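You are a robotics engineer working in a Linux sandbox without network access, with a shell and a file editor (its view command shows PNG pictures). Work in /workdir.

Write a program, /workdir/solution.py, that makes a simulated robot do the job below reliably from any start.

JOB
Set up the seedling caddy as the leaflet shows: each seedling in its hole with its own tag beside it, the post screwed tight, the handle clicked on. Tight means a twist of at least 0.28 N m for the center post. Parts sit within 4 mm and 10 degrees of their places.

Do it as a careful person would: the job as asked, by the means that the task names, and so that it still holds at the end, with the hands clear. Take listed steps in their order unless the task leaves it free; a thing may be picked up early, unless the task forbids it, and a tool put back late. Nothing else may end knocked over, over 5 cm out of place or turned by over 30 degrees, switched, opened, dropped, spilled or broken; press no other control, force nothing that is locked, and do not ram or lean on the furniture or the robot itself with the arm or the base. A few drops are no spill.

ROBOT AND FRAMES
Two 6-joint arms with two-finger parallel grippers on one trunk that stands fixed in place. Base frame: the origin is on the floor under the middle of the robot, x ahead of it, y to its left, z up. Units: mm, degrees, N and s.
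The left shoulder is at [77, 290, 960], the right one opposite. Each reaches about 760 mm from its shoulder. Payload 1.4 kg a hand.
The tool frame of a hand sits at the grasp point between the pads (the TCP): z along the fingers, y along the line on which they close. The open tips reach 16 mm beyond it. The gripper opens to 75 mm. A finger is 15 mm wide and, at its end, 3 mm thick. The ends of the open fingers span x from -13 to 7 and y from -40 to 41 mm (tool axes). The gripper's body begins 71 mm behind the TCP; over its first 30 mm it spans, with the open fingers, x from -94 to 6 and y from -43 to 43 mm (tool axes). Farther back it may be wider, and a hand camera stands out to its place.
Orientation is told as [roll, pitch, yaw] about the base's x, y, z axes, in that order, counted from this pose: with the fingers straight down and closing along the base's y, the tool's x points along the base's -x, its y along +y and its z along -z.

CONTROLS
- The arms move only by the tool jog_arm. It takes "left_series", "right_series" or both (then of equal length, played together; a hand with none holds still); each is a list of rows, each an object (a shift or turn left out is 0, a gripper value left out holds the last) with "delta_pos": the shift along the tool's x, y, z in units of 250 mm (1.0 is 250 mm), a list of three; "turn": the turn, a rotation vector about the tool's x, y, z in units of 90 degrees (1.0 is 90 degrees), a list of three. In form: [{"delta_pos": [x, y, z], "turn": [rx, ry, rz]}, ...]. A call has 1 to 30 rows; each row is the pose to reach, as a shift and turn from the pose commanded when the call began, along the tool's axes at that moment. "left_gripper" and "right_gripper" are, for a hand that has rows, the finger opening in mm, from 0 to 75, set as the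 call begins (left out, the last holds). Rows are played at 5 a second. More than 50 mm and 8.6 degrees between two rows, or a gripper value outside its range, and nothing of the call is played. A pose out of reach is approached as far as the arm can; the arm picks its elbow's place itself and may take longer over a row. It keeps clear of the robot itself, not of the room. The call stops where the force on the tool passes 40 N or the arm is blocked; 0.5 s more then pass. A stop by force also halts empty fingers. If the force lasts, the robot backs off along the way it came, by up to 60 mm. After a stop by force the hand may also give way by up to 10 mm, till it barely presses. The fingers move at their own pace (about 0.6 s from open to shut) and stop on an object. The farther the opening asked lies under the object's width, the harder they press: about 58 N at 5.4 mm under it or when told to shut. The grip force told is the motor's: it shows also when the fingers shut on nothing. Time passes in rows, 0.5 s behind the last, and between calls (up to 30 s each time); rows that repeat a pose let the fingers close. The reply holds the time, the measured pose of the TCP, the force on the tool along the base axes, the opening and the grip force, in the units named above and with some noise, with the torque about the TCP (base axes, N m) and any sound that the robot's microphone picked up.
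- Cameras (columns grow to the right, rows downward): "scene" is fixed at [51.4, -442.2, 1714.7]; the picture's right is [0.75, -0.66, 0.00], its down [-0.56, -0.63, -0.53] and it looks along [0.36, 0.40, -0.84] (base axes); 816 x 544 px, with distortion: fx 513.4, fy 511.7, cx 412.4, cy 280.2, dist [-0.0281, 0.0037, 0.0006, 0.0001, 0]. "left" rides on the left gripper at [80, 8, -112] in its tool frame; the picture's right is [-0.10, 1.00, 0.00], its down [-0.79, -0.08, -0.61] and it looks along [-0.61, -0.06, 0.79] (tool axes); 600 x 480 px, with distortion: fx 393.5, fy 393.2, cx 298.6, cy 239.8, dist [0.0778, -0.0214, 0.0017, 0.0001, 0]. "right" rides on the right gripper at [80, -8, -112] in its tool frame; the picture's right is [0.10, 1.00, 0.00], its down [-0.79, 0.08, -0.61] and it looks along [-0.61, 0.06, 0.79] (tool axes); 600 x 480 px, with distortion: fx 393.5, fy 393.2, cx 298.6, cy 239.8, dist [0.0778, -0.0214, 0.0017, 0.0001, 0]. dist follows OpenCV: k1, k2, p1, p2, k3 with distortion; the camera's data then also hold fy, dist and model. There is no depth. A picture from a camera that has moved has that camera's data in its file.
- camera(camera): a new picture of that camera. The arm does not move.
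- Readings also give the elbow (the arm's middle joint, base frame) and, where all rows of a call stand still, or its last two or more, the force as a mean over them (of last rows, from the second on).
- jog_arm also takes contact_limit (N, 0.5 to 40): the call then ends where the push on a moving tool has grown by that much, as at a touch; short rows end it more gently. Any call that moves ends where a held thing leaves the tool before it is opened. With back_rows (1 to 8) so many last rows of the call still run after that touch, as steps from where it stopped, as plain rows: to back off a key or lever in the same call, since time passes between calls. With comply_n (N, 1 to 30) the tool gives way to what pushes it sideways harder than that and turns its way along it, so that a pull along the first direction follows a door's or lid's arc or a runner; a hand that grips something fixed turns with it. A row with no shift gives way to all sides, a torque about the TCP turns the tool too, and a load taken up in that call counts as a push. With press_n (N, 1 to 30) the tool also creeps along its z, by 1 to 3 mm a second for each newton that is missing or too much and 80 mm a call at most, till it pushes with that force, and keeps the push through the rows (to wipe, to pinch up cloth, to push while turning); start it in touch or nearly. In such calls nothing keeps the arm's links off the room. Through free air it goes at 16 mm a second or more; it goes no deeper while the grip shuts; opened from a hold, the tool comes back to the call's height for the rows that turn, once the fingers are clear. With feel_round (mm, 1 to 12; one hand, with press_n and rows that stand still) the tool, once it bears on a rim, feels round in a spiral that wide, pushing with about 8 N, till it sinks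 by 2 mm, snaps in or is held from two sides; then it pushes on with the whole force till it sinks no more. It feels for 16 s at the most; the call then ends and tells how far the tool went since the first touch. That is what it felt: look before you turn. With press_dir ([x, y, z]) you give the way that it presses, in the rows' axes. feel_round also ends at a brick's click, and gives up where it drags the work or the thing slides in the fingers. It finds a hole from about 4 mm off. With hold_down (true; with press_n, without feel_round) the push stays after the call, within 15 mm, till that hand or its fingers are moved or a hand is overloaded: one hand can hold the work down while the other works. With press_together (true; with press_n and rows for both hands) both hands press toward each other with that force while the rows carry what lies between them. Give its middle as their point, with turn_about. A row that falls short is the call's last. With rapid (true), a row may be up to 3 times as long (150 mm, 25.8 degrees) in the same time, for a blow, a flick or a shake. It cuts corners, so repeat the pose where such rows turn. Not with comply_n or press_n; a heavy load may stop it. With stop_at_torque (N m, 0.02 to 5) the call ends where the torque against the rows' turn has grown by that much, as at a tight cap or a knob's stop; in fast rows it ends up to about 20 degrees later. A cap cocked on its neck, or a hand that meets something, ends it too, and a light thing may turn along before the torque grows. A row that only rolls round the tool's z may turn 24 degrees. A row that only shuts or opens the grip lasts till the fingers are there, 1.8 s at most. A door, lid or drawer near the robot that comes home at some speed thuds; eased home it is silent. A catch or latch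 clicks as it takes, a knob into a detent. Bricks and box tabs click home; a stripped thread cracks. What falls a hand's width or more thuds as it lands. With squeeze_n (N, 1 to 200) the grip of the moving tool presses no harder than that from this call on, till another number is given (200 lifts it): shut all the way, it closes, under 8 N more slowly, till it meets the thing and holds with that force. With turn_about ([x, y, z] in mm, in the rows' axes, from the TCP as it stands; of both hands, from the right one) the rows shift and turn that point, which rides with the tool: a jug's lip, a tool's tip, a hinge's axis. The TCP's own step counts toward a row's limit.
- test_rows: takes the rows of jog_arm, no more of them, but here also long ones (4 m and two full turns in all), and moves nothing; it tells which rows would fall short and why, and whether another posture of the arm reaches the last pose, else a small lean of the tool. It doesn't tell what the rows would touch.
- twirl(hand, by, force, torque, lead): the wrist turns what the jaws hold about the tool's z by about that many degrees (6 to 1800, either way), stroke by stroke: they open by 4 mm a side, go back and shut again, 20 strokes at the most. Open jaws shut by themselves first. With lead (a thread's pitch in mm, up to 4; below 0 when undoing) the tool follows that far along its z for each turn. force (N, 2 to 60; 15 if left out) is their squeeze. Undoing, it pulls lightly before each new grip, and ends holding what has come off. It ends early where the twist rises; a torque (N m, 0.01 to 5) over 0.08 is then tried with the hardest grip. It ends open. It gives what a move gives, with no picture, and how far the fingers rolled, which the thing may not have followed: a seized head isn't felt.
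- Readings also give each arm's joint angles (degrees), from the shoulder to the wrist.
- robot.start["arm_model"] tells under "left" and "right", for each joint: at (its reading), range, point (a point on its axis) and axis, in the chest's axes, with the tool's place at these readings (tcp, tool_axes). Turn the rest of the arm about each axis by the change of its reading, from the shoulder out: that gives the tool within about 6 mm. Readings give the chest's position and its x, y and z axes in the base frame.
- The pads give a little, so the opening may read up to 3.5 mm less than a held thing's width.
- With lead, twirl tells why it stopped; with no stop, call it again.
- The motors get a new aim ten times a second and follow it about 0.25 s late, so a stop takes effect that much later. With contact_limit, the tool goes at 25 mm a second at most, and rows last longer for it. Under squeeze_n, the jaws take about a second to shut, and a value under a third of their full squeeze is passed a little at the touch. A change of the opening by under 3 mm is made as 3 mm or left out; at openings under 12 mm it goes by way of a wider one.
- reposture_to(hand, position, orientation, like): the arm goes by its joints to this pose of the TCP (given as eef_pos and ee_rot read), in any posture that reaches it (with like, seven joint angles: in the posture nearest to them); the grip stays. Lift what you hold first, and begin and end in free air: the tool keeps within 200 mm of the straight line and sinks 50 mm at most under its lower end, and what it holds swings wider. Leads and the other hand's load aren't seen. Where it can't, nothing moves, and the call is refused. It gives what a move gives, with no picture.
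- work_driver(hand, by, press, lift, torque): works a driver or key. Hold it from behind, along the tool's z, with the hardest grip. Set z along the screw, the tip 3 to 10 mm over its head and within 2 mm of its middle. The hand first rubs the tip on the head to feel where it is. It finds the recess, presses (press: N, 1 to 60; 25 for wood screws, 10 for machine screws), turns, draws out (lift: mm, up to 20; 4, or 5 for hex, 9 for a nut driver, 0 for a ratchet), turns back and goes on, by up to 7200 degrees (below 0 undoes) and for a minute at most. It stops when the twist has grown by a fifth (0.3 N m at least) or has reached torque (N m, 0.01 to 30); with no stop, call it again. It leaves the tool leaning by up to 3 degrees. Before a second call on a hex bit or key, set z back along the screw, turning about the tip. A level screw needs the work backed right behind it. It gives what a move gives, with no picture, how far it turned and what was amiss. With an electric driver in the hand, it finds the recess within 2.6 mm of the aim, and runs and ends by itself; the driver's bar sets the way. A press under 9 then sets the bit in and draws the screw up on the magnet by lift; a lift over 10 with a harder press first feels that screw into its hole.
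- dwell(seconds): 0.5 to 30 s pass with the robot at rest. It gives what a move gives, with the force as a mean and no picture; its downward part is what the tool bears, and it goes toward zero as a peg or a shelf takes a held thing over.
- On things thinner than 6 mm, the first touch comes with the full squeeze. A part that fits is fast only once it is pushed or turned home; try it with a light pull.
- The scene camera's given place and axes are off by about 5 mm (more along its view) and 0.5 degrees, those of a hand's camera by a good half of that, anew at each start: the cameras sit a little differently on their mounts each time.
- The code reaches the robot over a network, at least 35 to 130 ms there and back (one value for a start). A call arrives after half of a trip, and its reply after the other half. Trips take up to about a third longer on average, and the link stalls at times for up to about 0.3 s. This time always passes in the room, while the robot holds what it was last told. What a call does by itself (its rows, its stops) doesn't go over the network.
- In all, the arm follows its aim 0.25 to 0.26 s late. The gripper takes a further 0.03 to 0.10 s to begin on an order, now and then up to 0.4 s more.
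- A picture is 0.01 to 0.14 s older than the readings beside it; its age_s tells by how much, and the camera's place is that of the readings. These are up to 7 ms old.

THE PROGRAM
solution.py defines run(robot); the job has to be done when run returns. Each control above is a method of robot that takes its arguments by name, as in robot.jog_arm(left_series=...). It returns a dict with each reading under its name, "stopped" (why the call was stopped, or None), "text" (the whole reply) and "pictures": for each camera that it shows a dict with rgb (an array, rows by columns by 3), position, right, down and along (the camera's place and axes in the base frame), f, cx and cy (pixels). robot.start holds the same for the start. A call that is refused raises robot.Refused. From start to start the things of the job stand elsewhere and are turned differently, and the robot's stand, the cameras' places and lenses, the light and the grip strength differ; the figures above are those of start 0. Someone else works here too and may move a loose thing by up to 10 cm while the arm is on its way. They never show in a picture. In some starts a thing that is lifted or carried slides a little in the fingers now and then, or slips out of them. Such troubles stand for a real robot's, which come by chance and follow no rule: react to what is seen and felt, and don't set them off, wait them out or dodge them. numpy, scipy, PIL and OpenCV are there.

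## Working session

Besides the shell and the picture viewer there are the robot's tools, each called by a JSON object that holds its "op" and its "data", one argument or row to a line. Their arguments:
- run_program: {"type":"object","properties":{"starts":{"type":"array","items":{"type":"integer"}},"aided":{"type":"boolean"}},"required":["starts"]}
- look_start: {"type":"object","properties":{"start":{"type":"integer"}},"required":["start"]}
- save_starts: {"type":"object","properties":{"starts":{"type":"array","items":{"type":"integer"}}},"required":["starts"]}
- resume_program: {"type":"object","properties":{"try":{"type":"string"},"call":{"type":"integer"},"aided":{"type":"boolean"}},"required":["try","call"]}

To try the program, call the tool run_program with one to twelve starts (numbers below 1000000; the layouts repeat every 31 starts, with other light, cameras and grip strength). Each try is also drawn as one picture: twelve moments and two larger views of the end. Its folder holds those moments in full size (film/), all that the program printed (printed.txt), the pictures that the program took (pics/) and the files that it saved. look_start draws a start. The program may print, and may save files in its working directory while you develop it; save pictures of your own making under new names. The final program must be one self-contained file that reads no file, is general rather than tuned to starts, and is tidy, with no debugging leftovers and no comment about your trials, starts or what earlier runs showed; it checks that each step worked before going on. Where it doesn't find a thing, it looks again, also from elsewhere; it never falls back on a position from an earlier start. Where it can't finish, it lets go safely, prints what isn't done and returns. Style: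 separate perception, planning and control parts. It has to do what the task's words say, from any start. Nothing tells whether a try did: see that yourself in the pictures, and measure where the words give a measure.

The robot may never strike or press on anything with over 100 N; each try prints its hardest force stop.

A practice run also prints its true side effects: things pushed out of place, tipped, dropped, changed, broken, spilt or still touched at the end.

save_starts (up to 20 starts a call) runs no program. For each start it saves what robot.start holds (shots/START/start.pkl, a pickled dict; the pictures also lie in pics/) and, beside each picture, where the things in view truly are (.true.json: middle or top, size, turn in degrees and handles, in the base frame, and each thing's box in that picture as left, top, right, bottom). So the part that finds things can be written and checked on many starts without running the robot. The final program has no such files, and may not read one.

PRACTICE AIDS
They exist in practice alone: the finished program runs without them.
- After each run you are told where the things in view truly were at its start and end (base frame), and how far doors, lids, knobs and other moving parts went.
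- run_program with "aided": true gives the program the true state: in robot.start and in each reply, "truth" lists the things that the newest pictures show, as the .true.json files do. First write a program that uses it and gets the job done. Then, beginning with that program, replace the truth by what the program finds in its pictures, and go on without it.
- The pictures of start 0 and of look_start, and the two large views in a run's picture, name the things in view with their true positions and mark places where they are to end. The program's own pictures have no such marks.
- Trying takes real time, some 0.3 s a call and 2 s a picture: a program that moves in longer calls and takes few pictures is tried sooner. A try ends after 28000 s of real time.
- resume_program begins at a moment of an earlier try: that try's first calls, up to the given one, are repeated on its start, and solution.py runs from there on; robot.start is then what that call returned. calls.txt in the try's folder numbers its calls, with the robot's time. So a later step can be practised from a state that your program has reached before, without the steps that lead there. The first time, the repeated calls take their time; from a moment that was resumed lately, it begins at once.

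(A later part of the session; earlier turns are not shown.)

```bash
cd /workdir/dev/src; cat 50_planning.py
```

```text
# ---------------------------------------------------------------------------------------------------
# Planning: where to look from, how to grasp, and which way to go
# ---------------------------------------------------------------------------------------------------

STANDOFF = 50.0
LIFT = 35.0
NEVER = np.inf


class Obstacles:
    """Placed solids, for clearance tests."""

    def __init__(self, placed):
        self.planes, bounds = [], []
        for solid, frame in placed:
            normals, corners = solid.planes[:, :3] @ frame[:3, :3].T, carry(frame, solid.corners)
            self.planes.append((normals.T, solid.planes[:, 3] - normals @ frame[:3, 3] + 3 * solid.soft))
            bounds.append((corners.min(0), corners.max(0)))
        self.low, self.high = np.moveaxis(np.array(bounds), 1, 0)

    def clearance(self, frames, skin, enough=15.0):
        """For each pose of a skin of points, its distance from the nearest solid, up to what is enough."""
        points = carry(frames.reshape(-1, 4, 4), skin)
        least = np.full(len(points), enough)
        near = np.all((points.min(1)[:, None] < self.high + enough) & (points.max(1)[:, None] > self.low - enough), -1)
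        for index in np.flatnonzero(near.any(0)):
            chosen = np.flatnonzero(near[:, index])
            close = np.all((points[chosen] > self.low[index] - enough) & (points[chosen] < self.high[index] + enough), -1)
            rows, columns = np.nonzero(close)
            normals, offsets = self.planes[index]
            np.minimum.at(least, chosen[rows], (points[chosen[rows], columns] @ normals + offsets).max(1))
        return least.reshape(frames.shape[:-2])


def lines(frames, ways, distances):
    """Each pose shifted along its way by each of the distances."""
    return pose(np.asarray(ways)[..., None, :] * np.asarray(distances, float)[:, None]) @ frames[..., None, :, :]


def shortfall(values, least, ample):
    """A cost of 1 at the least value that will do, falling to 0 at an ample one."""
    return np.where(values < least, NEVER, (np.clip(ample - values, 0, None) / (ample - least)) ** 2)


def cheapest(bounds, extra_cost, patience=None):
    """The index and cost of the best choice, where extra costs are slow to get and never negative.

    With patience, only so many more choices are tried once one will do.
    """
    best, tried = (None, NEVER), 0
    for index in np.argsort(bounds):
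        if bounds[index] >= best[1] or tried == patience:
            break
        tried += best[1] < NEVER
        best = min(best, (index, bounds[index] + extra_cost(index)), key=lambda pair: pair[1])
    return best


def subdivided(side, corners, shift, angle):
    """Joint angles along straight lines through the corners, in steps of the tool no longer than given."""
    steps = [corners[:1]]
    for start, end in zip(corners, corners[1:]):
        tools = tool_at(side, np.linspace(start, end, 13))
        changes = change_between(tools[:-1], tools[1:])
        count = int(np.ceil(12 * max(length(changes[:, :3]).max() / shift, length(changes[:, 3:]).max() / angle)))
        steps.append(np.linspace(start, end, count + 1)[1:])
    return np.vstack(steps)


def likeliest_spot(misses, leeway):
    """Where a hole most likely lies, after pecks that missed it at these offsets from where it was seen."""
    spots = np.column_stack(grid(np.linspace(-4, 4, 33), np.linspace(-4, 4, 33), [0])) * leeway
    chances = (1 + (length(spots) / (2 * leeway)) ** 2) ** -2
    for miss in misses:
        chances *= 1 - 0.9 * np.exp(-(length((spots - miss)[:, :2]) / leeway) ** 2)
    return spots[chances.argmax()]


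def off_centre(side, tools, point):
    """How far a point lies toward the border of the picture, which is at 1."""
    seen = carry(inverse(tools @ camera_mount(side)), point)
    across, down = np.degrees(np.arctan2(seen[..., 0], seen[..., 2])), np.degrees(np.arctan2(seen[..., 1], seen[..., 2]))
    return np.maximum(np.abs(across) / 35, np.abs(down + 6) / 24)


@dataclass(eq=False)
class Berth:
    """A place for a thing: its equally good poses in the caddy's frame, and the lift at which it comes free there."""
    shape: Shape
    poses: np.ndarray
    depth: float = 0.0
    kind: str = None

    @classmethod
    def upright(cls, shape, place, depth, kind=None):
        return cls(shape, pose(place, rot(Z, np.arange(0, 360, shape.period or 15.0))), depth, kind)

    @property
    def name(self):
        return f"{self.kind} {self.shape.name}" if self.kind else self.shape.name

    def miss(self, caddy, frame):
        """How far a pose is from the berth: across and in height (mm), and in angle."""
        changes = change_between(self.poses, inverse(caddy) @ frame)
        angle = length(changes[:, 3:]).min() if self.shape.period else angle_between(caddy[:3, 2], frame[:3, 2])
        return length(changes[0, :2]), abs(changes[0, 2]), angle

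    def holds(self, caddy, thing):
        return not thing.held and thing.kind == self.kind and np.all(np.less(self.miss(caddy, thing.frame), (5, 3, 7)))


POST_SEAT, THREAD, SNAP = PLATE_SEAT + HUB_TOP, 5.5, 1.5
PLATE_BERTH = Berth.upright(PLATE, PLATE_SEAT * Z, STUD_TIP - PLATE_SEAT + 4)
CUP_BERTHS = [Berth.upright(CUP, (*at, TRAY_FLOOR), PLATE_SEAT - TRAY_FLOOR, kind) for at, kind in LEAFLET.items()]
TAG_BERTHS = [Berth.upright(TAG, (*at, PLATE_SEAT), SOCKET_TOP, kind) for at, kind in SOCKETS.items()]
POST_LOOSE, POST_BERTH = (Berth.upright(POST, (POST_SEAT + rise) * Z, STUD_TIP - POST_SEAT - rise) for rise in (THREAD, 0))
HANDLE_LOOSE, HANDLE_BERTH = (Berth.upright(HANDLE, (POST_SEAT + POST_SHOULDER + rise) * Z, POST_TOP - POST_SHOULDER - rise)
                              for rise in (SNAP, 0))
HANDLE_ANY_WAY = Berth(HANDLE, HANDLE_LOOSE.poses[0] @ pose(axes=rot(Z, np.arange(0, 360, 10.0))), HANDLE_LOOSE.depth)


@dataclass
class Transfer:
    """One carry: the arm, the tool in the thing's frame, where it ends, and the open hand's way at each end."""
    side: int
    grasp: np.ndarray
    berth: Berth
    goal: np.ndarray
    way_in: np.ndarray
    way_out: np.ndarray
    cost: float


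class Station:
    """Rates the tool poses at which one arm takes a thing up or sets it down."""
    WAYS = np.array([0.0, 0.5, 1.0])
    GRAZE = 9.0

    def __init__(self, planner, side, thing):
        self.planner, self.side, self.shape = planner, side, thing.shape
        self.obstacles = Obstacles([(solid, shifted(frame, -self.GRAZE * Z) if solid in BENCH.solids[:2] else frame)
                                    for solid, frame in planner.world.solids(without=[thing])])
        self.open_hand = hand_skin(side, self.shape.opening)
        self.extremes = self.open_hand[ConvexHull(self.open_hand).vertices]
        self.least_gap = -5 if thing.held else 1
        self.known = {}

    def bound(self, frames, grasps):
        """For each pose of the thing and each grasp, the cost that follows from the floor and the arm's posture."""
        tools = frames[..., None, :, :] @ grasps
        floors = carry(frames, self.shape.corners)[..., 2].min(-1, keepdims=True)
        costs = (angle_between(tools[..., :3, 2], -Z) / 50) ** 2
        heights = tools[..., 2, :3] @ self.extremes.T + tools[..., 2, 3:] - np.minimum(floors, BOARD_TOP)[..., None]
        costs += 2 * shortfall((heights + 9 * (self.extremes[:, 2] > 0)).min(-1), 6, 12)
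        usable = costs < NEVER
        costs[usable] += 3 * shortfall(self.planner.room(self.side, lines(tools[usable], Z, (0, LIFT))).min(-1), 3, 20)
        return costs

    def rate(self, frame, grasp):
        """The cost of how tight it is there, and the best way for the open hand to come or go."""
        tool = frame @ grasp
        key = np.round(tool[:3] * (30, 30, 30, 1)).astype(int).tobytes()
            self.known[key] = self.examine(frame, tool)

    def examine(self, frame, tool):
        if self.obstacles.clearance(tool, self.open_hand, 2.0) < 1.5:
            return NEVER, Z
        ways = unit(np.outer(self.WAYS, Z) - np.outer(1 - self.WAYS, tool[:3, 2]))
        stops = lines(tool, ways, (0, 8, 18, 32, STANDOFF))
        gaps = self.obstacles.clearance(stops, self.open_hand, 12.0)
        own = Obstacles([(solid, frame) for solid in self.shape.solids]).clearance(stops, self.open_hand, 4.0)
        costs = 4 * shortfall(gaps.min(1), 1.5, 9) + shortfall(gaps[:, -1], 4, 12) + shortfall(own.min(1), self.least_gap, 4)
        costs += shortfall(self.planner.room(self.side, stops).min(1), 2, 8)
        costs += 2 * np.clip(off_centre(self.side, stops[:, -1], carry(frame, self.shape.centre)) - 0.5, 0, 1) ** 2
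        rise = self.obstacles.clearance(lines(tool, Z, (15, LIFT)), hand_skin(self.side, self.shape.width), 8.0)
        return costs.min() + 2 * shortfall(rise.min(), 1.5, 8), ways[costs.argmin()]


class Errand:
    """Plans how one thing gets to a berth: in one carry, or with stopovers at which it is grasped anew."""
    REGRASP, MOST_CARRIES = 3.0, 3

    def __init__(self, planner, thing, berth, holder=None):
        self.world, self.thing, self.berth = planner.world, thing, berth
        self.stations = [Station(planner, side, thing) for side in SIDES.values()]
        self.grasps = np.vstack([inverse(thing.in_tool)[None], thing.shape.grasps]) if thing.held else thing.shape.grasps
        self.holds = list(itertools.product(self.stations, self.grasps))
        self.holder = holder

    def plan(self):
        """The first carry, with the cost of the whole errand; None if there is no way."""
        direct = self.search([], NEVER)
        if self.thing.settled or direct and direct.cost < self.REGRASP + 2:
            return direct
        return self.search(self.stopovers(), direct.cost if direct else NEVER) or direct

    def search(self, stopovers, limit):
        """Takes the cheapest chain by the bounds and looks at it closely, till one bears the close look."""
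        ends = [(None, None)] + [(berth, goal) for berth in (self.berth, *stopovers) for goal in berth.poses]
        frames = np.array([self.thing.frame] + [self.world.caddy @ goal for _, goal in ends[1:]])
        costs = np.hstack([station.bound(frames, self.grasps) for station in self.stations])
        ways = {}
        if self.thing.held:
            present = 0 if self.holder == self.stations[0].side else len(self.grasps)
            costs[0] = np.where(np.arange(len(self.holds)) == present, 0, NEVER)
            ways[0, present] = Z
        while True:
            cost, chain = self.cheapest_chain(costs)
            if cost >= limit:
                return None
            if all(link in ways for link in chain):
                (station, grasp), end = self.holds[chain[0][1]], ends[chain[1][0]]
                return Transfer(station.side, grasp, *end, ways[chain[0]], ways[chain[1]], cost)
            for place, hold in set(chain) - set(ways):
                station, grasp = self.holds[hold]
                extra, ways[place, hold] = station.rate(frames[place], grasp)
                costs[place, hold] += extra

    def cheapest_chain(self, costs):
        """The cost and the pairs of place and hold, from row 0 of the table to one of the berth's rows."""
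        first_stop = 1 + len(self.berth.poses)
        waiting = np.where(np.arange(len(costs)) < first_stop, 0.0, NEVER)
        waiting[0], stages = NEVER, []
        for _ in range(self.MOST_CARRIES if first_stop < len(costs) else 1):
            open_rows = np.flatnonzero(waiting < NEVER)
            totals = costs[open_rows] + waiting[open_rows, None]
            onward = costs + totals.min(0)
            stages.append((onward.argmin(1), open_rows[totals.argmin(0)]))
            waiting[first_stop:] = onward[first_stop:].min(1) + self.REGRASP
        place, chain = 0, []
        for holds, places in reversed(stages):
            if not 0 < place < first_stop:
                chain += [(place, holds[place]), (places[holds[place]], holds[place])]
                place = chain[-1][0]
        return onward[0].min(), chain

    def stopovers(self):
        """Free holes and sockets, and free places on the board."""
        shape, bench, caddy = self.thing.shape, self.world.bench, self.world.caddy
        obstacles = self.stations[0].obstacles
        free = [Berth(shape, other.poses[::1 if shape.period else 6], other.depth) for other in CUP_BERTHS + TAG_BERTHS
                if other.shape is shape and other is not self.berth
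                and all(other.miss(caddy, thing.frame)[0] > 30 or thing.held for thing in self.world.all(shape))]
        free += [HANDLE_ANY_WAY] * (shape is HANDLE)
        x, y = grid(np.arange(-150, 91, 60), np.arange(-360, 361, 60))
        places = np.column_stack([x, y, 0 * x])
        spots, standing = carry(bench, places)[:, None, :2], obstacles.high[:, 2] > BOARD_TOP + 2
        gaps = length(spots - np.clip(spots, obstacles.low[standing, :2], obstacles.high[standing, :2])).min(1)
        places = places[(gaps > shape.radius + 15) & (x > shape.radius - 195)]
        return free + [Berth(shape, inverse(caddy) @ bench @ shifted(shape.resting(rest.tilt, np.arange(0, 360, 30.0)), place))
                       for place in places[::1 + len(places) // 14] for rest in shape.rests if rest.steady]


class Planner:
    MARGIN = 22.0
    RAISING = np.array([0, -1, 0, 1, 0, 0])
    SIGHT = rot(Y, -24) @ Z
    SWEEP_STEP, SWEEP_STEPS = 6.0, 27

    def __init__(self, world):
        self.world, self.calibration = world, world.calibration

    def room(self, side, tools):
        return room_left(self.calibration.readings_for(side, tools))

    def tools(self, side, joints):
        return self.calibration.tool(Stance(side, joints, joints, 0))

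    def park(self, side):
        return joints_for(side, pose((258, 473 * side, 1000), hand_axes(40 * side, 10)))

    def route(self, side, start, end, skin, without=()):
        """Corners of a clear way between two sets of joint readings, raised as little as will do."""
        obstacles = Obstacles(self.world.solids(without))
        at_ends = obstacles.clearance(self.tools(side, np.array([start, end])), skin, self.MARGIN)
        best = (-NEVER, None)
        for rises in sorted(itertools.product((0, 4, 9, 15, 23, 33), repeat=2), key=sum):
            raised = np.array([start, end]) + np.outer(rises, self.RAISING)
            corners = np.array([start, *np.clip(raised, np.minimum(raised, LOWEST + 3), np.maximum([start, end], HIGHEST - 3)), end])
            tools = self.tools(side, subdivided(side, corners, 14, 4))
            run = np.concatenate([[0], np.cumsum(length(np.diff(tools[:, :3, 3], axis=0)))])
            needed = np.minimum(self.MARGIN, np.minimum(at_ends[0] + run / 4, at_ends[1] + (run[-1] - run) / 4) - 2)
            gaps = obstacles.clearance(tools, skin, self.MARGIN)
            if np.all(gaps >= needed):
                return corners
            best = max(best, ((gaps - np.minimum(needed, 8)).min(), corners), key=lambda pair: pair[0])
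        if best[0] < 0:
            raise Trouble("the hand has no clear way")
        return best[1]

    def lookout(self, side, target, distance, earlier, floor, without, toward):
        """A tool pose from which the camera sees a point, unlike the earlier camera places; None if there is none."""
        axes = hand_axes(*grid(np.arange(-180, 180, 15), np.arange(-30, 61, 7.5)))
        eyes = target - distance * axes @ self.SIGHT
        tools = pose(eyes - axes @ camera_mount(side)[:3, 3], axes)
        costs = 2 * shortfall(self.room(side, tools), 4, 25) + (angle_between(eyes - target, toward) / 35) ** 2
        costs += np.where(tools[:, 2, 3] < floor, NEVER, 0)
        for eye in earlier:
            costs += 2 * shortfall(angle_between(eyes - target, eye - target), -1, 35)
        placed = self.world.solids(without)
        obstacles, skin = Obstacles(self.world.solids()), hand_skin(side, 75)

        def hindrance(index):
            hidden = blocked(eyes[index], target + 12 * np.array([X, -X, Y, -Y, Z]), placed).mean()
            return 3 * hidden + shortfall(obstacles.clearance(tools[index], skin, 35.0), 20, 35)

        index, cost = cheapest(costs, hindrance)
        return tools[index] if cost < NEVER else None

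    def escape(self, side, tool, skin, without):
        """The tool pose to which a hand gets away most freely."""
        ways = unit(np.outer(Station.WAYS, Z) - np.outer(1 - Station.WAYS, tool[:3, 2]))
        stops = lines(tool, ways, (10, 25, STANDOFF))
        merits = Obstacles(self.world.solids(without)).clearance(stops, skin, 8.0).sum(1) + Station.WAYS
        return stops[np.argmax(merits + 5 * np.minimum(self.room(side, stops).min(1) - 2, 0)), -1]

    def free_shift(self, shift):
        """As much of a shift of the caddy as the things round it allow."""
        base, shares = self.world.base, np.linspace(0, 1, 11)
        outline = crease(rounded(98, 122, 12, 3 - PLATE_SEAT), 8)[:, :3]
        skin = np.vstack([outline + rise * Z for rise in (0, 13, 26)])
        gaps = Obstacles(self.world.solids(self.world.riders())).clearance(lines(base.frame, shift, shares), skin, 2.5)
        return shift * shares[np.cumprod(gaps >= min(gaps[0], 2.0)).sum() - 1]

    def sweep(self, post):
        """The arm and the longest clockwise run of tool poses round an upright post's origin."""
        choices = []
        for side, tilt in itertools.product(SIDES.values(), range(0, 51, 10)):
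            station = Station(self, side, post)
            grasps = grips(hand_axes(np.arange(720, 0, -self.SWEEP_STEP), tilt), POST_GRIP * Z, 6)
            tools = shifted(grasps, post.frame[:3, 3])
            free = self.room(side, tools) > 8
            free[free] = station.obstacles.clearance(tools[free], station.open_hand, 8.0) > 5 if free.any() else False
            run = max(np.split(grasps, np.flatnonzero(~free)), key=len)[1:]
            spare = max(0, len(run) - self.SWEEP_STEPS)
            choices.append((len(run) - spare - tilt / 8, side, run[spare // 2:][:self.SWEEP_STEPS]))
        _, side, run = max(choices, key=lambda choice: choice[0])
        if len(run) < 6:
            raise Trouble("no hand can turn the post")
        return side, run

    def push(self, point, without):
        """The arm and the tool pose with which the shut fingers best push down on a point."""
        azimuths, tilts = grid(np.arange(0, 360, 10), np.arange(0, 61, 5))
        axes = hand_axes(azimuths, tilts)
        tools = grips(axes, point - np.minimum(tilts / 5, 6)[:, None] * axes[:, :, 0], 0)
        obstacles, choices = Obstacles(self.world.solids(without)), []
        for side in SIDES.values():
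            costs = (tilts / 40) ** 2
            costs += 2 * shortfall(self.room(side, lines(tools, Z, (0, LIFT))).min(1), 3, 20)
            skin = hand_skin(side, 0)
            index, cost = cheapest(costs, lambda index: shortfall(obstacles.clearance(tools[index], skin, 20.0), 8, 20))
            choices.append((cost, side, index))
        cost, side, index = min(choices, key=lambda choice: choice[0])
        if cost == NEVER:
            raise Trouble("no hand can push there")
        return side, tools[index]
```

```bash
cd /workdir/dev/src; cat 47_world.py 45_calibration.py
```

```text
STOCK = {TRAY: 1, PLATE: 1, POST: 1, HANDLE: 1, CUP: 6, TAG: 6}
PUSHED = spread_of((5, 5, 2), (3, 3, 5))
SHOVED = spread_of((5, 5, 0.2), (0.05, 0.05, 3))
GRIPPED = spread_of((1.3, 0.5, 1.3), (1.5, 2.5, 1.5))
SLIDE, PIVOT = 7.0, 15.0
PINCH, PAD_GIVE = 8 * Z, 0.8


@dataclass(eq=False)
class Thing:
    """While it is held, in_tool is its pose in the hand, and gripped that pose as the grip or a slide left it."""
    shape: Shape
    frame: np.ndarray
    spread: np.ndarray
    votes: np.ndarray = field(default_factory=lambda: np.zeros(3))
    last_seen: int = 0
    doubted: bool = False
    settled: bool = False
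    in_tool: np.ndarray = None
    gripped: np.ndarray = None

    @property
    def kind(self):
        return KINDS[self.votes.argmax()] if self.votes.max() > 2 * np.sort(self.votes)[1] + 0.15 else None

    @property
    def name(self):
        return f"{self.kind} {self.shape.name}" if self.kind else self.shape.name

    @property
    def middle(self):
        return carry(self.frame, self.shape.centre)

    @property
    def tilt(self):
        return angle_between(self.frame[:3, 2], Z)

    @property
    def rest(self):
        return min(self.shape.rests, key=lambda rest: abs(rest.tilt - self.tilt))

    @property
    def held(self):
        return self.in_tool is not None

    @property
    def is_landmark(self):
        return self.shape in Calibration.LANDMARKS and not self.held


class World:
    """What the pictures have shown so far."""

    def __init__(self):
        self.calibration = Calibration()
        self.things = []
        self.covered = False
        self.pictures = 0
        self.finger_fits = {1: 0, -1: 0}
        self.landmark_fits = {1: 0, -1: 0}

    def all(self, shape):
        return [thing for thing in self.things if thing.shape is shape]

    def one(self, shape):
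        return next(iter(self.all(shape)), None)

    def lacks(self, shape):
        return sum(not thing.doubted for thing in self.all(shape)) < STOCK[shape]

    def just_saw(self, thing):
        """Whether the last picture showed the thing, or the caddy on which it has its place."""
        return self.pictures in (thing.last_seen, thing.settled and self.base.last_seen)

    @property
    def base(self):
        """The thing by which the caddy is seen: the tray, or the plate once that covers it."""
        return self.one(PLATE if self.covered else TRAY)

    @property
    def bench(self):
        """The bench's frame: level, where the tray stood at first."""
        frame = self.calibration.landmark(BENCH)
        return pose((*frame[:2, 3], BOARD_TOP), rot(Z, wrapped(heading(frame[:3, 0]), 180)))

    @property
    def caddy(self):
        """The frame of the berths, which is the tray's."""
        frame = self.base.frame @ pose(-PLATE_SEAT * self.covered * Z)
        return frame @ pose(axes=rot(Z, 180 * (frame[0, 0] < 0)))

    def over_caddy(self, points):
        return np.all(np.abs(carry(inverse(self.caddy), points)[..., :2]) < (98, 122), -1)

    def anchor(self, thing):
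        """The landmark with which a thing moves."""
        if self.covered and self.over_caddy(thing.middle):
            return PLATE
        return thing.shape if thing.is_landmark else BENCH

    def riders(self):
        return [thing for thing in self.things if self.anchor(thing) is self.base.shape and not thing.held]

    def solids(self, without=()):
        placed = [(solid, thing.frame) for thing in self.things if thing not in without for solid in thing.shape.solids]
        if self.base:
            bench = self.bench
            placed += [(solid, bench) for solid in BENCH.solids]
        return placed + [(solid, np.eye(4)) for solid in TRUNK.solids]

    def supports(self, spacing):
        """Places all over the bench at which a thing could lie."""
        x, y = grid(np.arange(-280, 230, spacing), np.arange(-620, 560, spacing))
        heights = np.where((np.abs(x + 20) < 175) & (np.abs(y) < 430), 0, TABLE_TOP - BOARD_TOP)
        places = carry(self.bench, np.column_stack([x, y, heights]))
        places[self.over_caddy(places), 2] = BOARD_TOP + (PLATE_SEAT if self.covered else TRAY_FLOOR)
        return places

    def put(self, thing, frame, spread):
        """Notes that a thing should now rest at this pose. It is doubted till a picture bears that out."""
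        thing.frame, thing.spread, thing.in_tool, thing.doubted, thing.settled = frame, spread, None, True, False
        if thing.is_landmark:
            self.calibration.place_landmark(thing.shape, frame, spread)
            if BENCH not in self.calibration.origins:
                self.calibration.copy_landmark(TRAY, BENCH)

    def cover(self):
        """Notes that the plate lies level on the tray."""
        plate, self.covered = self.one(PLATE), True
        height = self.one(TRAY).frame[2, 3] + PLATE_SEAT
        plate.frame = pose((*plate.frame[:2, 3], height), rot(Z, heading(plate.frame[:3, 0])))
        self.calibration.place_landmark(PLATE, plate.frame, spread_of((1, 1, 0.2), (0.05, 0.05, 0.3)))

    def touch_caddy(self, shift):
        """Allows for the caddy having slid by about so much."""
        self.calibration.loosen(self.base.shape, spread_of((shift, shift, 0.05), (0.02, 0.02, shift / 2)))

    def move_caddy(self, change):
        for thing in self.riders():
            thing.frame = change @ thing.frame
        self.calibration.place_landmark(self.base.shape, self.base.frame, SHOVED)


class Observer:
    """Takes one picture into the world: follows what is known, doubts what has gone, searches for what is missing."""

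    def __init__(self, world, view, stance):
        self.world, self.calibration, self.view, self.stance = world, world.calibration, view, stance

    def observe(self):
        world, side = self.world, self.stance.side
        world.pictures += 1
        self.calibration.arrive(self.stance)
        self.view.frame = self.calibration.camera(self.stance)
        self.carry_along()
        if world.finger_fits[side] < 3 and self.stance.opening > 70:
            self.fit_fingers()
        self.view.hide_fingers(self.calibration.tool(self.stance), self.stance.opening)
        if world.base:
            self.follow_caddy()
        else:
            x, y = grid(np.arange(300, 700, 14), np.arange(-250, 400, 14))
            self.search(TRAY, np.column_stack([x, y, np.full(len(x), BOARD_TOP)]))
        loose = [shape for shape in STOCK if shape is not TRAY and not (shape is PLATE and world.covered)]
        for shape in loose:
            for thing in world.all(shape):
                self.follow(thing)
        for shape in loose:
            if world.lacks(shape) and world.landmark_fits[side] >= 2:
                self.search(shape, world.supports(max(4.0, shape.radius / 14)))

    def carry_along(self):
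        for thing in self.world.things:
            if thing.held:
                thing.frame = self.calibration.tool(self.stance) @ thing.in_tool

    def fit_fingers(self):
        landmark = functools.partial(self.calibration.tool, self.stance)
        fit = fit_edges(self.view, lambda tool: finger_edges(self.view, tool, self.stance.opening),
                        *self.calibration.expect(self.view, self.stance, landmark), None, 30)
        if fit.quality > 0.6:
            self.calibration.absorb(self.view, self.stance, landmark, fit)
            self.world.finger_fits[self.stance.side] += 1

    def matcher(self, thing=None):
        """A matcher that is blind to the leaflet and to the other things, but for the caddy's base."""
        world = self.world
        others = [other for other in world.things
                  if other is not thing and not other.doubted and not (other.is_landmark and world.covered)]
        covers = [carry(other.frame, solid.corners) for other in others for solid in other.shape.solids]
        if world.base:
            covers.append(carry(world.bench, LEAFLET_FACE))
        return Matcher(self.view, covers)

    def vagueness(self, thing):
        """The spread that the calibration leaves in where a resting thing shows."""
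        anchor, landmark = self.world.anchor(thing), self.calibration.landmark
        if anchor not in self.calibration.origins:
            return self.calibration.expect(self.view, self.stance, lambda states: thing.frame)[1]
        on_anchor = inverse(landmark(anchor)) @ thing.frame
        return self.calibration.expect(self.view, self.stance, lambda states: landmark(anchor, states) @ on_anchor)[1]

    def measure(self, thing, disturbed=False):
        """Fits a thing's edges where it should be, or farther around if it may have been disturbed."""
        if thing.held:
            return self.measure_held(thing, disturbed)
        spread, starts = self.vagueness(thing) + (not thing.is_landmark) * thing.spread, [None]
        spread += disturbed * (SHOVED if thing is self.world.base else PUSHED)
        if disturbed and thing is not self.world.base:
            starts.append(self.matcher(thing).climb(thing.rest.patches, thing.frame, spread)[0])
        return self.best_fit(thing, thing.frame, spread, starts)

    def measure_held(self, thing, disturbed):
        """A held thing can slide up or down and pivot between the pads, and a cup is squeezed oval."""
        tool, gripped, shape = self.calibration.tool(self.stance), thing.gripped, thing.shape
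        spread, starts, squash = GRIPPED.copy(), [None], np.eye(4)
        if disturbed:
            ways = np.array([[*tool[2, :3] * (SLIDE, 0, SLIDE), 0, 0, 0], [0, 0, 0, 0, PIVOT, 0]])
            spread += ways.T @ ways
            starts = [tool @ nudged(pose(PINCH), steps @ ways) @ pose(-PINCH) @ gripped
                      for steps in np.column_stack(grid([-1, 0], np.linspace(-2, 2, 7)))]
        if shape.yields:
            across, along = gripped[1, :3], np.cross(gripped[1, :3], Z)
            dent = 1 - (self.stance.opening + PAD_GIVE) / shape.width
            squash[:3, :3] += dent * (np.outer(along, along) / 4 - np.outer(across, across))
        lever = np.eye(6)
        lever[:3, 3:] = np.radians(np.cross(np.eye(3), gripped[:3, 3] - PINCH)).T
        lever = np.kron(np.eye(2), tool[:3, :3]) @ lever
        return self.best_fit(thing, tool @ gripped, lever @ spread @ lever.T, starts, squash)

    def best_fit(self, thing, expected, spread, starts, squash=np.eye(4)):
        placed = self.world.solids([thing])
        return max((fit_shape(self.view, thing.shape, placed, expected, spread, start, squash) for start in starts),
                   key=lambda fit: fit.agreed * fit.quality)

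    def follow(self, thing):
        """Returns whether the picture speaks against the thing being where it should be."""
        fit = self.measure(thing)
        if fit.quality < (0.8 if thing.held else 0.7) and fit.seen >= (90 if thing.is_landmark else 20):
            wider = self.measure(thing, disturbed=True)
            if wider.holds and wider.agreed > 1.15 * fit.agreed + 3:
                fit = wider
                if thing.held:
                    thing.gripped = inverse(self.calibration.tool(self.stance)) @ fit.frame
                elif thing.is_landmark:
                    self.calibration.loosen(thing.shape, SHOVED)
        if fit.holds:
            self.accept(thing, fit)
        gone = fit.seen >= (70 if thing.is_landmark else 25) and fit.quality < 0.45
        thing.doubted |= gone and not thing.settled
        return gone

    def follow_caddy(self):
        """Follows the caddy's base, and searches round its old place if it has gone."""
        world, base = self.world, self.world.base
        if not self.follow(base):
            return
        base.doubted = True
        floor = carry(base.frame, base.shape.corners)[:, 2].min()
        x, y = grid(np.arange(-130, 131, 10), np.arange(-130, 131, 10))
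        places = np.column_stack([x, y, 0 * x]) + (*base.frame[:2, 3], floor)
        for frame, _ in Matcher(self.view).search(base.shape, base.rest, places, 2):
            yaw = wrapped(heading(frame[:3, 0]) - heading(base.frame[:3, 0]), 180)
            change = nudged(base.frame, (*(frame - base.frame)[:2, 3], 0, 0, 0, yaw)) @ inverse(base.frame)
            placed = [(solid, change @ thing.frame) for thing in world.riders() if thing is not base
                      for solid in thing.shape.solids]
            fit = fit_shape(self.view, base.shape, placed, change @ base.frame, SHOVED + self.vagueness(base))
            if fit.quality > 0.7 and fit.agreed > 80:
                world.move_caddy(change)
                self.accept(base, fit)
                return

    def accept(self, thing, fit):
        thing.last_seen, thing.doubted = self.world.pictures, False
        if thing.is_landmark:
            self.recalibrate(thing.shape, fit)
        elif thing.held:
            thing.frame, thing.in_tool = fit.frame, inverse(self.calibration.tool(self.stance)) @ fit.frame
        else:
            loose = fit.spread + self.vagueness(thing) + spread_of(1.5, 1.5)
            thing.frame = fit.frame
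            thing.spread = np.linalg.inv(np.linalg.inv(loose) + np.linalg.inv(thing.rest.spread))
        if thing.shape.kind_colours:
            thing.votes = thing.votes + kind_votes(self.view, thing.shape, thing.frame, self.world.solids([thing]))

    def recalibrate(self, shape, fit):
        """Takes a landmark's fit into the calibration. Each thing keeps its pose against its anchor."""
        world, landmark = self.world, self.calibration.landmark
        anchors = [world.anchor(thing) for thing in world.things]
        on_anchors = [inverse(landmark(anchor)) @ thing.frame for thing, anchor in zip(world.things, anchors)]
        self.calibration.absorb(self.view, self.stance, functools.partial(landmark, shape), fit)
        world.landmark_fits[self.stance.side] += fit.agreed > 80
        for thing, anchor, on_anchor in zip(world.things, anchors, on_anchors):
            thing.frame = landmark(anchor) @ on_anchor
        self.carry_along()

    def search(self, shape, places):
        world = self.world
        for rest in shape.rests:
            for frame, score in self.matcher().search(shape, rest, places, STOCK[shape] + 3):
                if score > 0.3 and world.lacks(shape) and self.matcher().score(rest.patches, frame[None])[0] > 0.3:
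                    middle = carry(frame, shape.centre)
                    support = places[length((places - middle)[:, :2]).argmin(), 2]
                    laid = shape.resting(rest.tilt, heading(-frame[:3, 2] if rest.tilt else frame[:3, 0]))
                    self.consider(Thing(shape, shifted(laid, (*middle[:2], support)), rest.spread), frame)

    def consider(self, thing, start):
        """Lets a find join the world if its edges bear it out. It takes the place of a doubted thing."""
        world, shape = self.world, thing.shape
        doubted = [other for other in world.all(shape) if other.doubted and not other.held]
        spread = thing.spread + self.vagueness(thing)
        fit = fit_shape(self.view, shape, world.solids(doubted), thing.frame, spread, start)
        votes = kind_votes(self.view, shape, fit.frame, []) if shape.kind_colours else np.ones(1)
        gaps = {other: length(other.middle - carry(fit.frame, shape.centre)) for other in world.all(shape)}
        twice = any(gap < 25 for other, gap in gaps.items() if other not in doubted)
        if fit.quality < 0.78 or fit.agreed <= max(20, 0.7 * shape.radius) or votes.max() < 0.15 or twice:
            return
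        same = [other for other in doubted if gaps[other] < 25]
        akin = [other for other in doubted if other.kind in (None, KINDS[votes.argmax()])]
        if same or len(gaps) == STOCK[shape]:
            if not same + akin:
                return
            world.things.remove(min(same or akin, key=gaps.get))
        world.things.append(thing)
        world.put(thing, thing.frame, thing.spread)
        self.accept(thing, fit)


@dataclass
class Stance:
    """An arm's joints as read and as commanded, and its opening."""
    side: int
    read: np.ndarray
    command: np.ndarray
    opening: float


def camera_mount(side):
    return pose((80, 8 * side, -111.5), rot(Z, 5.6 * side) @ rot(Y, -37.73) @ rot(Z, 90))


class Calibration:
    """A Kalman filter over what the readings leave open.

    For each arm it holds the joints' offsets and their sag, the pose of the shoulder, the camera's seat, and a small
    rest that fades as the hand moves on. The poses of the landmarks follow: bench, tray and plate.
    """
    PLAY = np.array([0.15, 0.01, 0.005, 0.03, 0.06, 0.03])
    ARM_MEAN = [0] * 6 + [0, 1.4, 0.3, 4.9, 7, 0] + [0, 0, -3.8, 0, -1, 0] + [0] * 12
    ARM_SPREAD = ([1, 1, 1, 3, 2, 2.5] + [0.01, 0.3, 0.2, 0.6, 1, 0.01] + [13, 4, 4, 0.15, 0.2, 0.01]
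                  + [2.5, 2.5, 3, 0.2, 0.2, 0.2] + [0.35] * 3 + [0.08] * 3)
    OFFSET, SAG, SHOULDER, SEAT, REST = np.split(np.arange(30), 5)
    LANDMARKS = dict(zip((BENCH, TRAY, PLATE), np.split(np.arange(60, 78), 3)))
    FIT_SPREAD = spread_of(0.15, 0.06)

    def __init__(self):
        self.state = np.array(2 * self.ARM_MEAN + [0] * 18, float)
        self.spread = np.diag(np.square(2 * self.ARM_SPREAD + [1] * 18))
        self.origins = {}
        self.last_place = {1: np.zeros(3), -1: np.zeros(3)}

    def part(self, side, which, state=None):
        return (self.state if state is None else state)[..., which + 30 * (side < 0)]

    def stand(self, side, state=None):
        """How the whole arm is displaced."""
        return nudged(pose(shoulder(side)), self.part(side, self.SHOULDER, state)) @ pose(-shoulder(side))

    def joint_errors(self, side, joints, lag=0.0, state=None):
        """True joint angles less their readings; lag is the reading less the command."""
        levers = joint_torques(side, joints, carry(tool_at(side, joints), np.array([-44.0, 0, -110])), -Z)
        sag = self.part(side, self.SAG, state) * levers
        return self.part(side, self.OFFSET, state) + sag + self.PLAY * np.tanh(lag / 0.15) + 0.04 * lag

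    def tool(self, stance, state=None):
        joints = stance.read + self.joint_errors(stance.side, stance.read, stance.read - stance.command, state)
        return nudged(self.stand(stance.side, state) @ tool_at(stance.side, joints), self.part(stance.side, self.REST, state))

    def camera(self, stance, state=None):
        return self.tool(stance, state) @ nudged(camera_mount(stance.side), self.part(stance.side, self.SEAT, state))

    def readings_for(self, side, frames):
        """What the joints must read for the tool to be truly at these poses."""
        joints = joints_for(side, inverse(self.stand(side)) @ nudged(frames, -self.part(side, self.REST)))
        return joints - self.joint_errors(side, joints - self.part(side, self.OFFSET))

    def landmark(self, shape, state=None):
        return nudged(self.origins[shape], (self.state if state is None else state)[..., self.LANDMARKS[shape]])

    def place_landmark(self, shape, frame, spread):
        """Forgets where a landmark was, and begins anew from this pose."""
        index = self.LANDMARKS[shape]
        self.origins[shape] = frame
        self.state[index] = self.spread[index] = self.spread[:, index] = 0
        self.spread[np.ix_(index, index)] = spread

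    def copy_landmark(self, source, copy):
        old, new = self.LANDMARKS[source], self.LANDMARKS[copy]
        self.origins[copy], self.state[new] = self.origins[source], self.state[old]
        self.spread[new] = self.spread[old]
        self.spread[:, new] = self.spread[:, old]

    def loosen(self, shape, spread):
        """Allows for a landmark having been pushed."""
        self.spread[np.ix_(self.LANDMARKS[shape], self.LANDMARKS[shape])] += spread

    def arrive(self, stance):
        """Lets the rest fade by how far the hand has come since its last picture."""
        place = tool_at(stance.side, stance.read)[:3, 3]
        kept = np.exp(-(length(place - self.last_place[stance.side]) + 10) / 150)
        self.last_place[stance.side] = place
        rest = self.REST + 30 * (stance.side < 0)
        fade = np.ones(len(self.state))
        fade[rest] = kept
        self.state, self.spread = self.state * fade, self.spread * np.outer(fade, fade)
        self.spread[np.ix_(rest, rest)] += (1 - kept ** 2) * np.diag(np.square(self.ARM_SPREAD[-6:]))

    def appearance(self, view, stance, landmark, state):
        """Where a landmark would seem to be from the view's assumed pose, and how that changes with the state."""
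        states = state + 0.01 * np.vstack([np.zeros(len(state)), np.eye(len(state))])
        frames = view.frame @ inverse(self.camera(stance, states)) @ landmark(states)
        return frames[0], change_between(frames[0], frames[1:]).T / 0.01

    def expect(self, view, stance, landmark):
        """A landmark's pose and its spread, as the view should show it. Landmark maps a state to a pose."""
        frame, slopes = self.appearance(view, stance, landmark, self.state)
        return frame, slopes @ self.spread @ slopes.T + self.FIT_SPREAD

    def absorb(self, view, stance, landmark, fit):
        """Takes in a landmark's fit, and corrects the view's pose."""
        softening = np.linalg.inv(np.eye(6) + fit.information @ self.FIT_SPREAD)
        information, pull, state = softening @ fit.information, softening @ fit.pull, self.state
        for _ in range(3):
            frame, slopes = self.appearance(view, stance, landmark, state)
            gap = change_between(fit.frame, frame) + slopes @ (self.state - state)
            gain = self.spread @ slopes.T @ np.linalg.inv(np.eye(6) + information @ slopes @ self.spread @ slopes.T)
            state = self.state + gain @ (pull - information @ gap)
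        spread = self.spread - gain @ information @ slopes @ self.spread
        self.state, self.spread = state, (spread + spread.T) / 2
        view.frame = self.camera(stance)
```

```bash
cd /workdir/dev/src; cat 20_shapes.py
```

```text
# ---------------------------------------------------------------------------------------------------
# Shapes: the things, the bench and the hand, each as convex solids in a frame of its own
# ---------------------------------------------------------------------------------------------------

BOARD_TOP, TABLE_TOP = 750.0, 740.0
TRAY_FLOOR, PLATE_SEAT, STUD_TIP = 4.0, 30.0, 59.5
HUB_TOP, SOCKET_TOP, HOLDER_TOP, HANDLE_TOP = 18.0, 12.0, 18.0, 37.0
POST_GRIP, POST_SHOULDER, POST_TOP = 82.0, 94.0, 106.0
FINGERTIP = 15.0
KINDS = ("mustard", "collard", "kohlrabi")
# The leaflet's view from above: each hole's place on the plate and its seedling, far row first.
LEAFLET = {(43, 80): "mustard", (43, 0): "collard", (43, -80): "kohlrabi",
           (-43, 80): "collard", (-43, 0): "kohlrabi", (-43, -80): "mustard"}
SOCKETS = {(85 * np.sign(x), y): kind for (x, y), kind in LEAFLET.items()}
TAG_HOLDERS = [(x, y) for x in (-155, -105) for y in (-190, -275, -360)]
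FINGERS_DOWN = np.diag([-1.0, 1.0, -1.0])
ASKEW = spread_of((8, 8, 4), 10)


def ring(radius, height, count=32):
    angles = (np.arange(count) + 0.5) * 2 * np.pi / count
    return np.column_stack([radius * np.cos(angles), radius * np.sin(angles), np.full(count, height)])


def lathe(*profile, count=32):
    return np.vstack([ring(radius, height, count) for radius, height in profile])


def rounded(half_x, half_y, radius, height):
    """The corners of a rectangle with rounded corners, anticlockwise."""
    angles = np.radians(np.add.outer([0, 90, 180, 270], np.linspace(0, 90, 6)).ravel())
    centres = np.repeat([[1, 1], [-1, 1], [-1, -1], [1, -1]], 6, 0) * [half_x - radius, half_y - radius]
    return np.column_stack([centres + radius * np.column_stack([np.cos(angles), np.sin(angles)]),
                            np.full(24, height)])


def box(*spans):
    return np.array(list(itertools.product(*spans)), float)


class Solid:
    """A convex piece. With a colour, its outline is looked for in pictures; a soft one is a mere envelope."""

    def __init__(self, corners, colour=None, soft=False):
        self.corners, self.colour, self.soft = corners, colour, soft
        self.hull = ConvexHull(corners)
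        self.planes = np.unique(self.hull.equations.round(4), axis=0)
        self.centre = (corners.min(0) + corners.max(0)) / 2
        self.radius = length(corners - self.centre).max()

    def blends_with(self, other):
        """Whether an outline is lost in front of another solid."""
        return other.colour == self.colour or other.colour == "leaf" and self.colour in ("tag", "green")

    def surface(self, spacing):
        """Evenly strewn points of the surface, each followed by its normal."""
        triangles = self.corners[self.hull.simplices]
        areas = length(np.cross(triangles[:, 1] - triangles[:, 0], triangles[:, 2] - triangles[:, 0])) / 2
        count = max(8, int(areas.sum() / spacing ** 2))
        chosen = np.searchsorted(np.cumsum(areas), (np.arange(count) + 0.5) * areas.sum() / count)
        shares = np.random.default_rng(0).dirichlet(np.ones(3), count)
        return np.hstack([np.einsum("nk,nkd->nd", shares, triangles[chosen]), self.hull.equations[chosen, :3]])

    def skin(self, spacing):
        """Points on the edges and faces, for clearance tests."""
        ends = self.corners[self.hull.simplices[:, [[0, 1], [1, 2], [2, 0]]]].reshape(-1, 2, 3)
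        lines = [np.linspace(a, b, int(length(b - a) / spacing) + 2) for a, b in ends]
        points = np.vstack([self.corners, *lines, self.surface(spacing)[:, :3]])
        first = np.unique(np.floor(points / spacing), axis=0, return_index=True)[1]
        return points[np.sort(first)]


def crease(loop, spacing, hole=False, facing=0, at=(0, 0)):
    """Samples on the edge of a level face: point, way out of the face, and when they count.

    With facing 1 they count only where the way out leads toward the camera, with -1 only elsewhere.
    """
    steps = np.roll(loop, -1, 0) - loop
    marks = np.concatenate([[0], np.cumsum(length(steps))])
    along = np.arange(spacing / 2, marks[-1], spacing)
    index = np.searchsorted(marks, along) - 1
    points = loop[index] + unit(steps[index]) * (along - marks[index])[:, None] + (*at, 0)
    return np.column_stack([points, np.cross(unit(steps[index]), -Z if hole else Z), np.full(len(points), facing)])


@dataclass
class Patch:
    """Points with normals at which a colour should show (sign 1) or should not (sign -1)."""
    colour: str
    spots: np.ndarray
    weight: float = 1.0
    sign: int = 1
    rimmed: bool = False


def level(points):
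    return np.hstack([points, np.tile(Z, (len(points), 1))])


def painted(solids, spacing):
    return Patch(solids[0].colour, np.vstack([solid.surface(spacing) for solid in solids]), rimmed=True)


@dataclass
class Rest:
    """A way to lie on a level support, how the thing looks then, a point by which a search begins, and the leeway."""
    tilt: float
    patches: list
    key: tuple
    key_colour: str
    spread: np.ndarray
    steady: bool = True


def hand_axes(azimuth, tilt, roll=0.0):
    """Fingers down, then leaned so that they point toward the azimuth with the camera low."""
    return rot(Z, azimuth) @ rot(Y, -np.asarray(tilt, float)) @ rot(X, roll) @ FINGERS_DOWN


def grips(axes, centre, depth):
    """Tool poses whose fingertips reach so far past a point between the pads."""
    return pose(centre - axes[..., 2] * (FINGERTIP - depth), axes).reshape(-1, 4, 4)


def grid(*ranges):
    return [values.ravel() for values in np.meshgrid(*ranges, indexing="ij")]


@dataclass(eq=False)
class Shape:
    name: str
    solids: list
    rests: list = field(default_factory=list)
    creases: dict = field(default_factory=dict)
    period: float = 180.0
    grasps: np.ndarray = None
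    width: float = 0.0
    gap: float = 8.0
    squeeze: float = 200.0
    yields: bool = False
    leeway: float = 1.2
    pecks_per_look: int = 3
    thin: bool = False
    kind_colours: tuple = ()
    kind_spots: np.ndarray = None

    def __post_init__(self):
        self.corners = np.vstack([solid.corners for solid in self.solids if not solid.soft])
        self.centre = (self.corners.min(0) + self.corners.max(0)) / 2
        self.radius = length(self.corners - self.centre).max()

    @property
    def opening(self):
        return self.width + 2 * self.gap

    def skin(self):
        return np.vstack([solid.skin(min(12.0, self.radius / 7)) for solid in self.solids])

    def resting(self, tilt, yaws):
        """Poses on the plane z = 0 with the middle over the origin."""
        axes = rot(Z, yaws) @ rot(Y, -tilt)
        lowest = (self.corners @ rot(Y, -tilt)[2]).min()
        return pose(-(axes @ self.centre) * (1, 1, 0) - lowest * Z, axes)


def tray_shape():
    """Origin: on the board, under the stud."""
    pan = Solid(np.vstack([rounded(97, 121, 12, 0), rounded(97.6, 121.5, 12, 25.1)]))
    stud = Solid(lathe((3.8, 25.4), (3.8, STUD_TIP - 1), (3.2, STUD_TIP), count=16), "steel")
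    patches = [Patch("green", level(crease(rounded(83, 107, 12, 20), 25)[:, :3])),
               Patch("green", level(crease(rounded(116, 140, 12, 20), 25)[:, :3]), sign=-1)]
    rest = Rest(0, patches, (0, 0, 20), "green", spread_of((40, 40, 0.3), (0.05, 0.05, 8)))
    creases = {"green": crease(rounded(97.85, 121.75, 12, 25.1), 4, facing=-1),
               "rim": crease(rounded(97.4, 121.3, 12, 25.1), 4, facing=1)}
    return Shape("tray", [pan, stud], [rest], creases)


def plate_shape():
    """Origin: the middle of the top face."""
    outline = rounded(98, 122, 12.3, 0)
    solids = [Solid(np.vstack([outline, outline - 4 * Z])), Solid(lathe((12.1, 0), (12.1, HUB_TOP), count=16)),
              Solid(box((-93, 93), (-117, 117), (-11, -4)), soft=True)]
    solids += [Solid(box((-4.6, 4.6), (-9.2, 9.2), (0, SOCKET_TOP)) + (*at, 0)) for at in SOCKETS]
    creases = [crease(outline, 5), crease(ring(12.1, HUB_TOP), 3, facing=1)]
    creases += [crease(ring(22.55, 0, 64), 4, hole=True, at=at) for at in LEAFLET]
    creases += [crease(rounded(2.05, 6.55, 0.1, SOCKET_TOP), 2.5, hole=True, at=at) for at in SOCKETS]
    around = np.vstack([ring(31, 0, 10) + (*at, 0) for at in LEAFLET])
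    within = np.vstack([ring(15, -2, 7) + (*at, 0) for at in LEAFLET])
    patches = [Patch("pale", level(around)), Patch("pale", level(within), sign=-1),
               Patch("pale", level(crease(rounded(91, 115, 12, 0), 35)[:, :3]), 0.4),
               Patch("pale", level(crease(rounded(106, 130, 12, -4), 35)[:, :3]), 0.4, sign=-1)]
    azimuths, tilts = grid(np.arange(0, 360, 10), np.arange(-10, 46, 5))
    heights = 4 + 7 * np.abs(np.sin(np.radians(tilts))) + 7 * np.cos(np.radians(tilts))
    grasps = grips(hand_axes(azimuths, tilts), np.outer(heights, Z), 7)
    plate = Shape("plate", solids, [Rest(0, patches, (0, 0, 0), "any", spread_of((20, 20, 3), (3, 3, 8)))], {"pale": np.vstack(creases)}, 180, grasps, 24.2)
    plate.corners = np.vstack([plate.corners, solids[2].corners])
    return plate


def cup_shape():
    """Origin: the middle of the bottom."""
    body, lip = Solid(lathe((16.9, 0), (23.9, 44)), "pale"), Solid(lathe((25.5, 44), (25.5, 47)), "pale")
    plant = Solid(lathe((4, 47), (22, 72), (18, 88), count=10), "leaf", soft=True)
    creases = [crease(ring(22.9, 47, 64), 2.5, hole=True), crease(ring(25.75, 47, 64), 4, facing=1)]
    leaves = np.vstack([ring(1, 56, 2), ring(4, 66, 4), ring(10, 74, 6), ring(12, 81, 6)])
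    foliage = Patch("leaf", np.hstack([leaves, 0 * leaves]), 0.5)
    soil = Patch("soil", level(np.vstack([ring(18, 45, 12), ring(10, 45, 6)])))
    standing = [soil, foliage, Patch("soil", level(np.vstack([ring(25, 47, 14), ring(29, 44, 14)])), sign=-1),
                Patch("pale", level(ring(24, 47, 16)), 0.5)]
    lying = [painted([body], 8), foliage, Patch("leaf", body.surface(14), 0.3, sign=-1)]
    rests = [Rest(0, standing, (0, 0, 45), "soil", spread_of((8, 8, 0.5), 0.7)), Rest(80, lying, (0, 0, 74), "leaf", ASKEW)]
    grasps = grips(hand_axes(*grid(np.arange(0, 360, 15), np.arange(-10, 121, 5))), 44 * Z, 9)
    return Shape("seedling", [body, lip, plant], rests, {"pale": np.vstack(creases)}, 0, grasps, width=50.4, gap=6.0,
                 squeeze=5.0, yields=True, leeway=3.0, pecks_per_look=1, kind_colours=("lime", "sage", "purple"), kind_spots=leaves)


def tag_shape():
    """Origin: the end of the stem; the face looks along x."""
    outline = rounded(19, 11, 4, 0)[:, [2, 0, 1]] + 45 * Z
    head = Solid(np.vstack([outline - 1.5 * X, outline + 1.5 * X]), "tag")
    stem = Solid(np.vstack([box((-1.5, 1.5), (-3, 3), (0,)), box((-1.5, 1.5), (-6, 6), (7, 35))]), "tag")
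    rests = [Rest(tilt, [painted([head, stem], 3.5)], (0, 0, 45), "tag", spread_of((8, 8, 1), (2.5, 2.5, 8)), False) for tilt in (0, 90)]
    grasps = grips(hand_axes(*grid([0, 180], np.arange(-30, 126, 5))), 47 * Z, 9)
    return Shape("tag", [head, stem], rests, grasps=grasps, width=38.0, gap=6.0, squeeze=25.0, thin=True,
                 kind_colours=("yellow", "blue", "purple"), kind_spots=box((0,), (-15, -8, 0, 8, 15), (37, 53)))


def post_shape():
    """Origin: the mouth of the threaded bore."""
    shaft = Solid(lathe((9, 0), (9, 72)), "green")
    head = Solid(lathe((9, 70), (13.2, 74), (13.2, POST_SHOULDER)), "green")
    spigot = Solid(lathe((6, POST_SHOULDER), (6, POST_TOP - 1.2), (4.8, POST_TOP)), "green")
    solids = [shaft, head, spigot]
    rests = [Rest(tilt, [painted(solids, 6)], (0, 0, 50), "green", ASKEW, tilt > 0) for tilt in (87, 0)]
    grasps = grips(hand_axes(*grid(np.arange(0, 360, 15), np.arange(-115, 116, 5))), POST_GRIP * Z, 6)
    return Shape("post", solids, rests, period=0, grasps=grasps, width=25.5)


def handle_shape():
    """Origin: the mouth of the socket; the bar runs along y."""
    bar = Solid(lathe((6.5, -40), (9, -37), (9, 37), (6.5, 40))[:, [0, 2, 1]] + 28 * Z, "red")
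    socket = Solid(lathe((12, 0), (12, 16), (9, 26)), "red")
    rests = [Rest(tilt, [painted([bar, socket], 5)], (0, 0, 28), "red", ASKEW, tilt > 0) for tilt in (104, 0)]
    ends, rounds, leans = grid([90, -90], np.arange(-130, 131, 5), [-20, -10, 0, 10, 20, 30])
    axes = rot(Y, rounds) @ hand_axes(ends, leans)
    grasps = grips(axes, np.outer(24 * np.sign(ends), Y) + 28 * Z, 3)
    return Shape("handle", [bar, socket], rests, grasps=grasps, width=18.0, gap=6.0)


def bench_shape():
    """The board with its tag holders and peg, the table, and room for what else stands there. Origin: the tray's."""
    board = box((-195, 155), (-430, 430), (TABLE_TOP - BOARD_TOP, 0))
    table = box((-400, 600), (-1200, 900), (-200, TABLE_TOP - BOARD_TOP))
    peg = lathe((4, 0), (4, 13), count=8) + (-145, 210, 0)
    holders = [box((-5, 5), (-9.5, 9.5), (0, HOLDER_TOP)) + (*at, 0) for at in TAG_HOLDERS]
    leaflet = np.vstack([box((180, 500), (-350, 185), (-10,)), box((285, 500), (-350, 185), (265,))])
    neighbours = box((20, 600), (-1200, -660), (-10, 220))
    return Shape("bench", [Solid(corners) for corners in (board, table, peg, *holders, leaflet, neighbours)])


TRAY, PLATE, CUP, TAG, POST, HANDLE = (tray_shape(), plate_shape(), cup_shape(), tag_shape(), post_shape(),
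                                       handle_shape())
BENCH = bench_shape()
LEAFLET_FACE = np.array([(x, y, z) for x, z in ((190, -10), (295, 260)) for y in (-345, 180)], float)
TRUNK = Shape("trunk", [Solid(box((-200, 170), (-440, 440), (745, 860))),
                        *(Solid(lathe((70, 845), (70, 1000), count=12) + (60, y, 0)) for y in (-300, 300))])

# One finger in the tool's frame, with y counted from its pad.
FINGER_EDGE = np.array([(6.7, 24.8, -55.2), (6.4, 7.3, -12.7), (6.3, 2.65, 13.9), (6.3, 0, 14.9), (-7, 0, 14.6),
                        (-35.8, 0, -25.1)])
FINGER = [Solid(np.vstack([box((-7, 6.4), (0, 2.7), (FINGERTIP,)), box((-27, 6.4), (0, 7.3), (-12.7,))])),
          Solid(np.vstack([box((-27, 6.4), (0, 7.3), (-12.7,)), box((-60, 6.7), (0, 24.8), (-55.2, -71))]))]
PALM = [Solid(box((-94, 6), (-43, 43), (-101, -71))), Solid(lathe((40, -200), (40, -101), count=12) - 44 * X),
        Solid(box((0, 70), (-10, 10), (-135, -108)))]
CAMERA_SKIN = np.vstack([ring(21 * np.cos(rise), 21 * np.sin(rise), 9) for rise in np.radians([-70, -35, 0, 35, 70])])
FINGER_SKIN = np.vstack([FINGER[0].corners, FINGER[0].skin(5), FINGER[1].skin(9)])
PALM_SKIN = np.vstack([np.vstack([solid.corners, solid.skin(16)]) for solid in PALM])


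def on_both_fingers(points, opening):
    outer = points + opening / 2 * Y
    return np.stack([outer, outer * (1, -1, 1)])


def hand_skin(side, opening):
    return np.vstack([*on_both_fingers(FINGER_SKIN, opening), PALM_SKIN, CAMERA_SKIN + (80, 8 * side, -112)])
```

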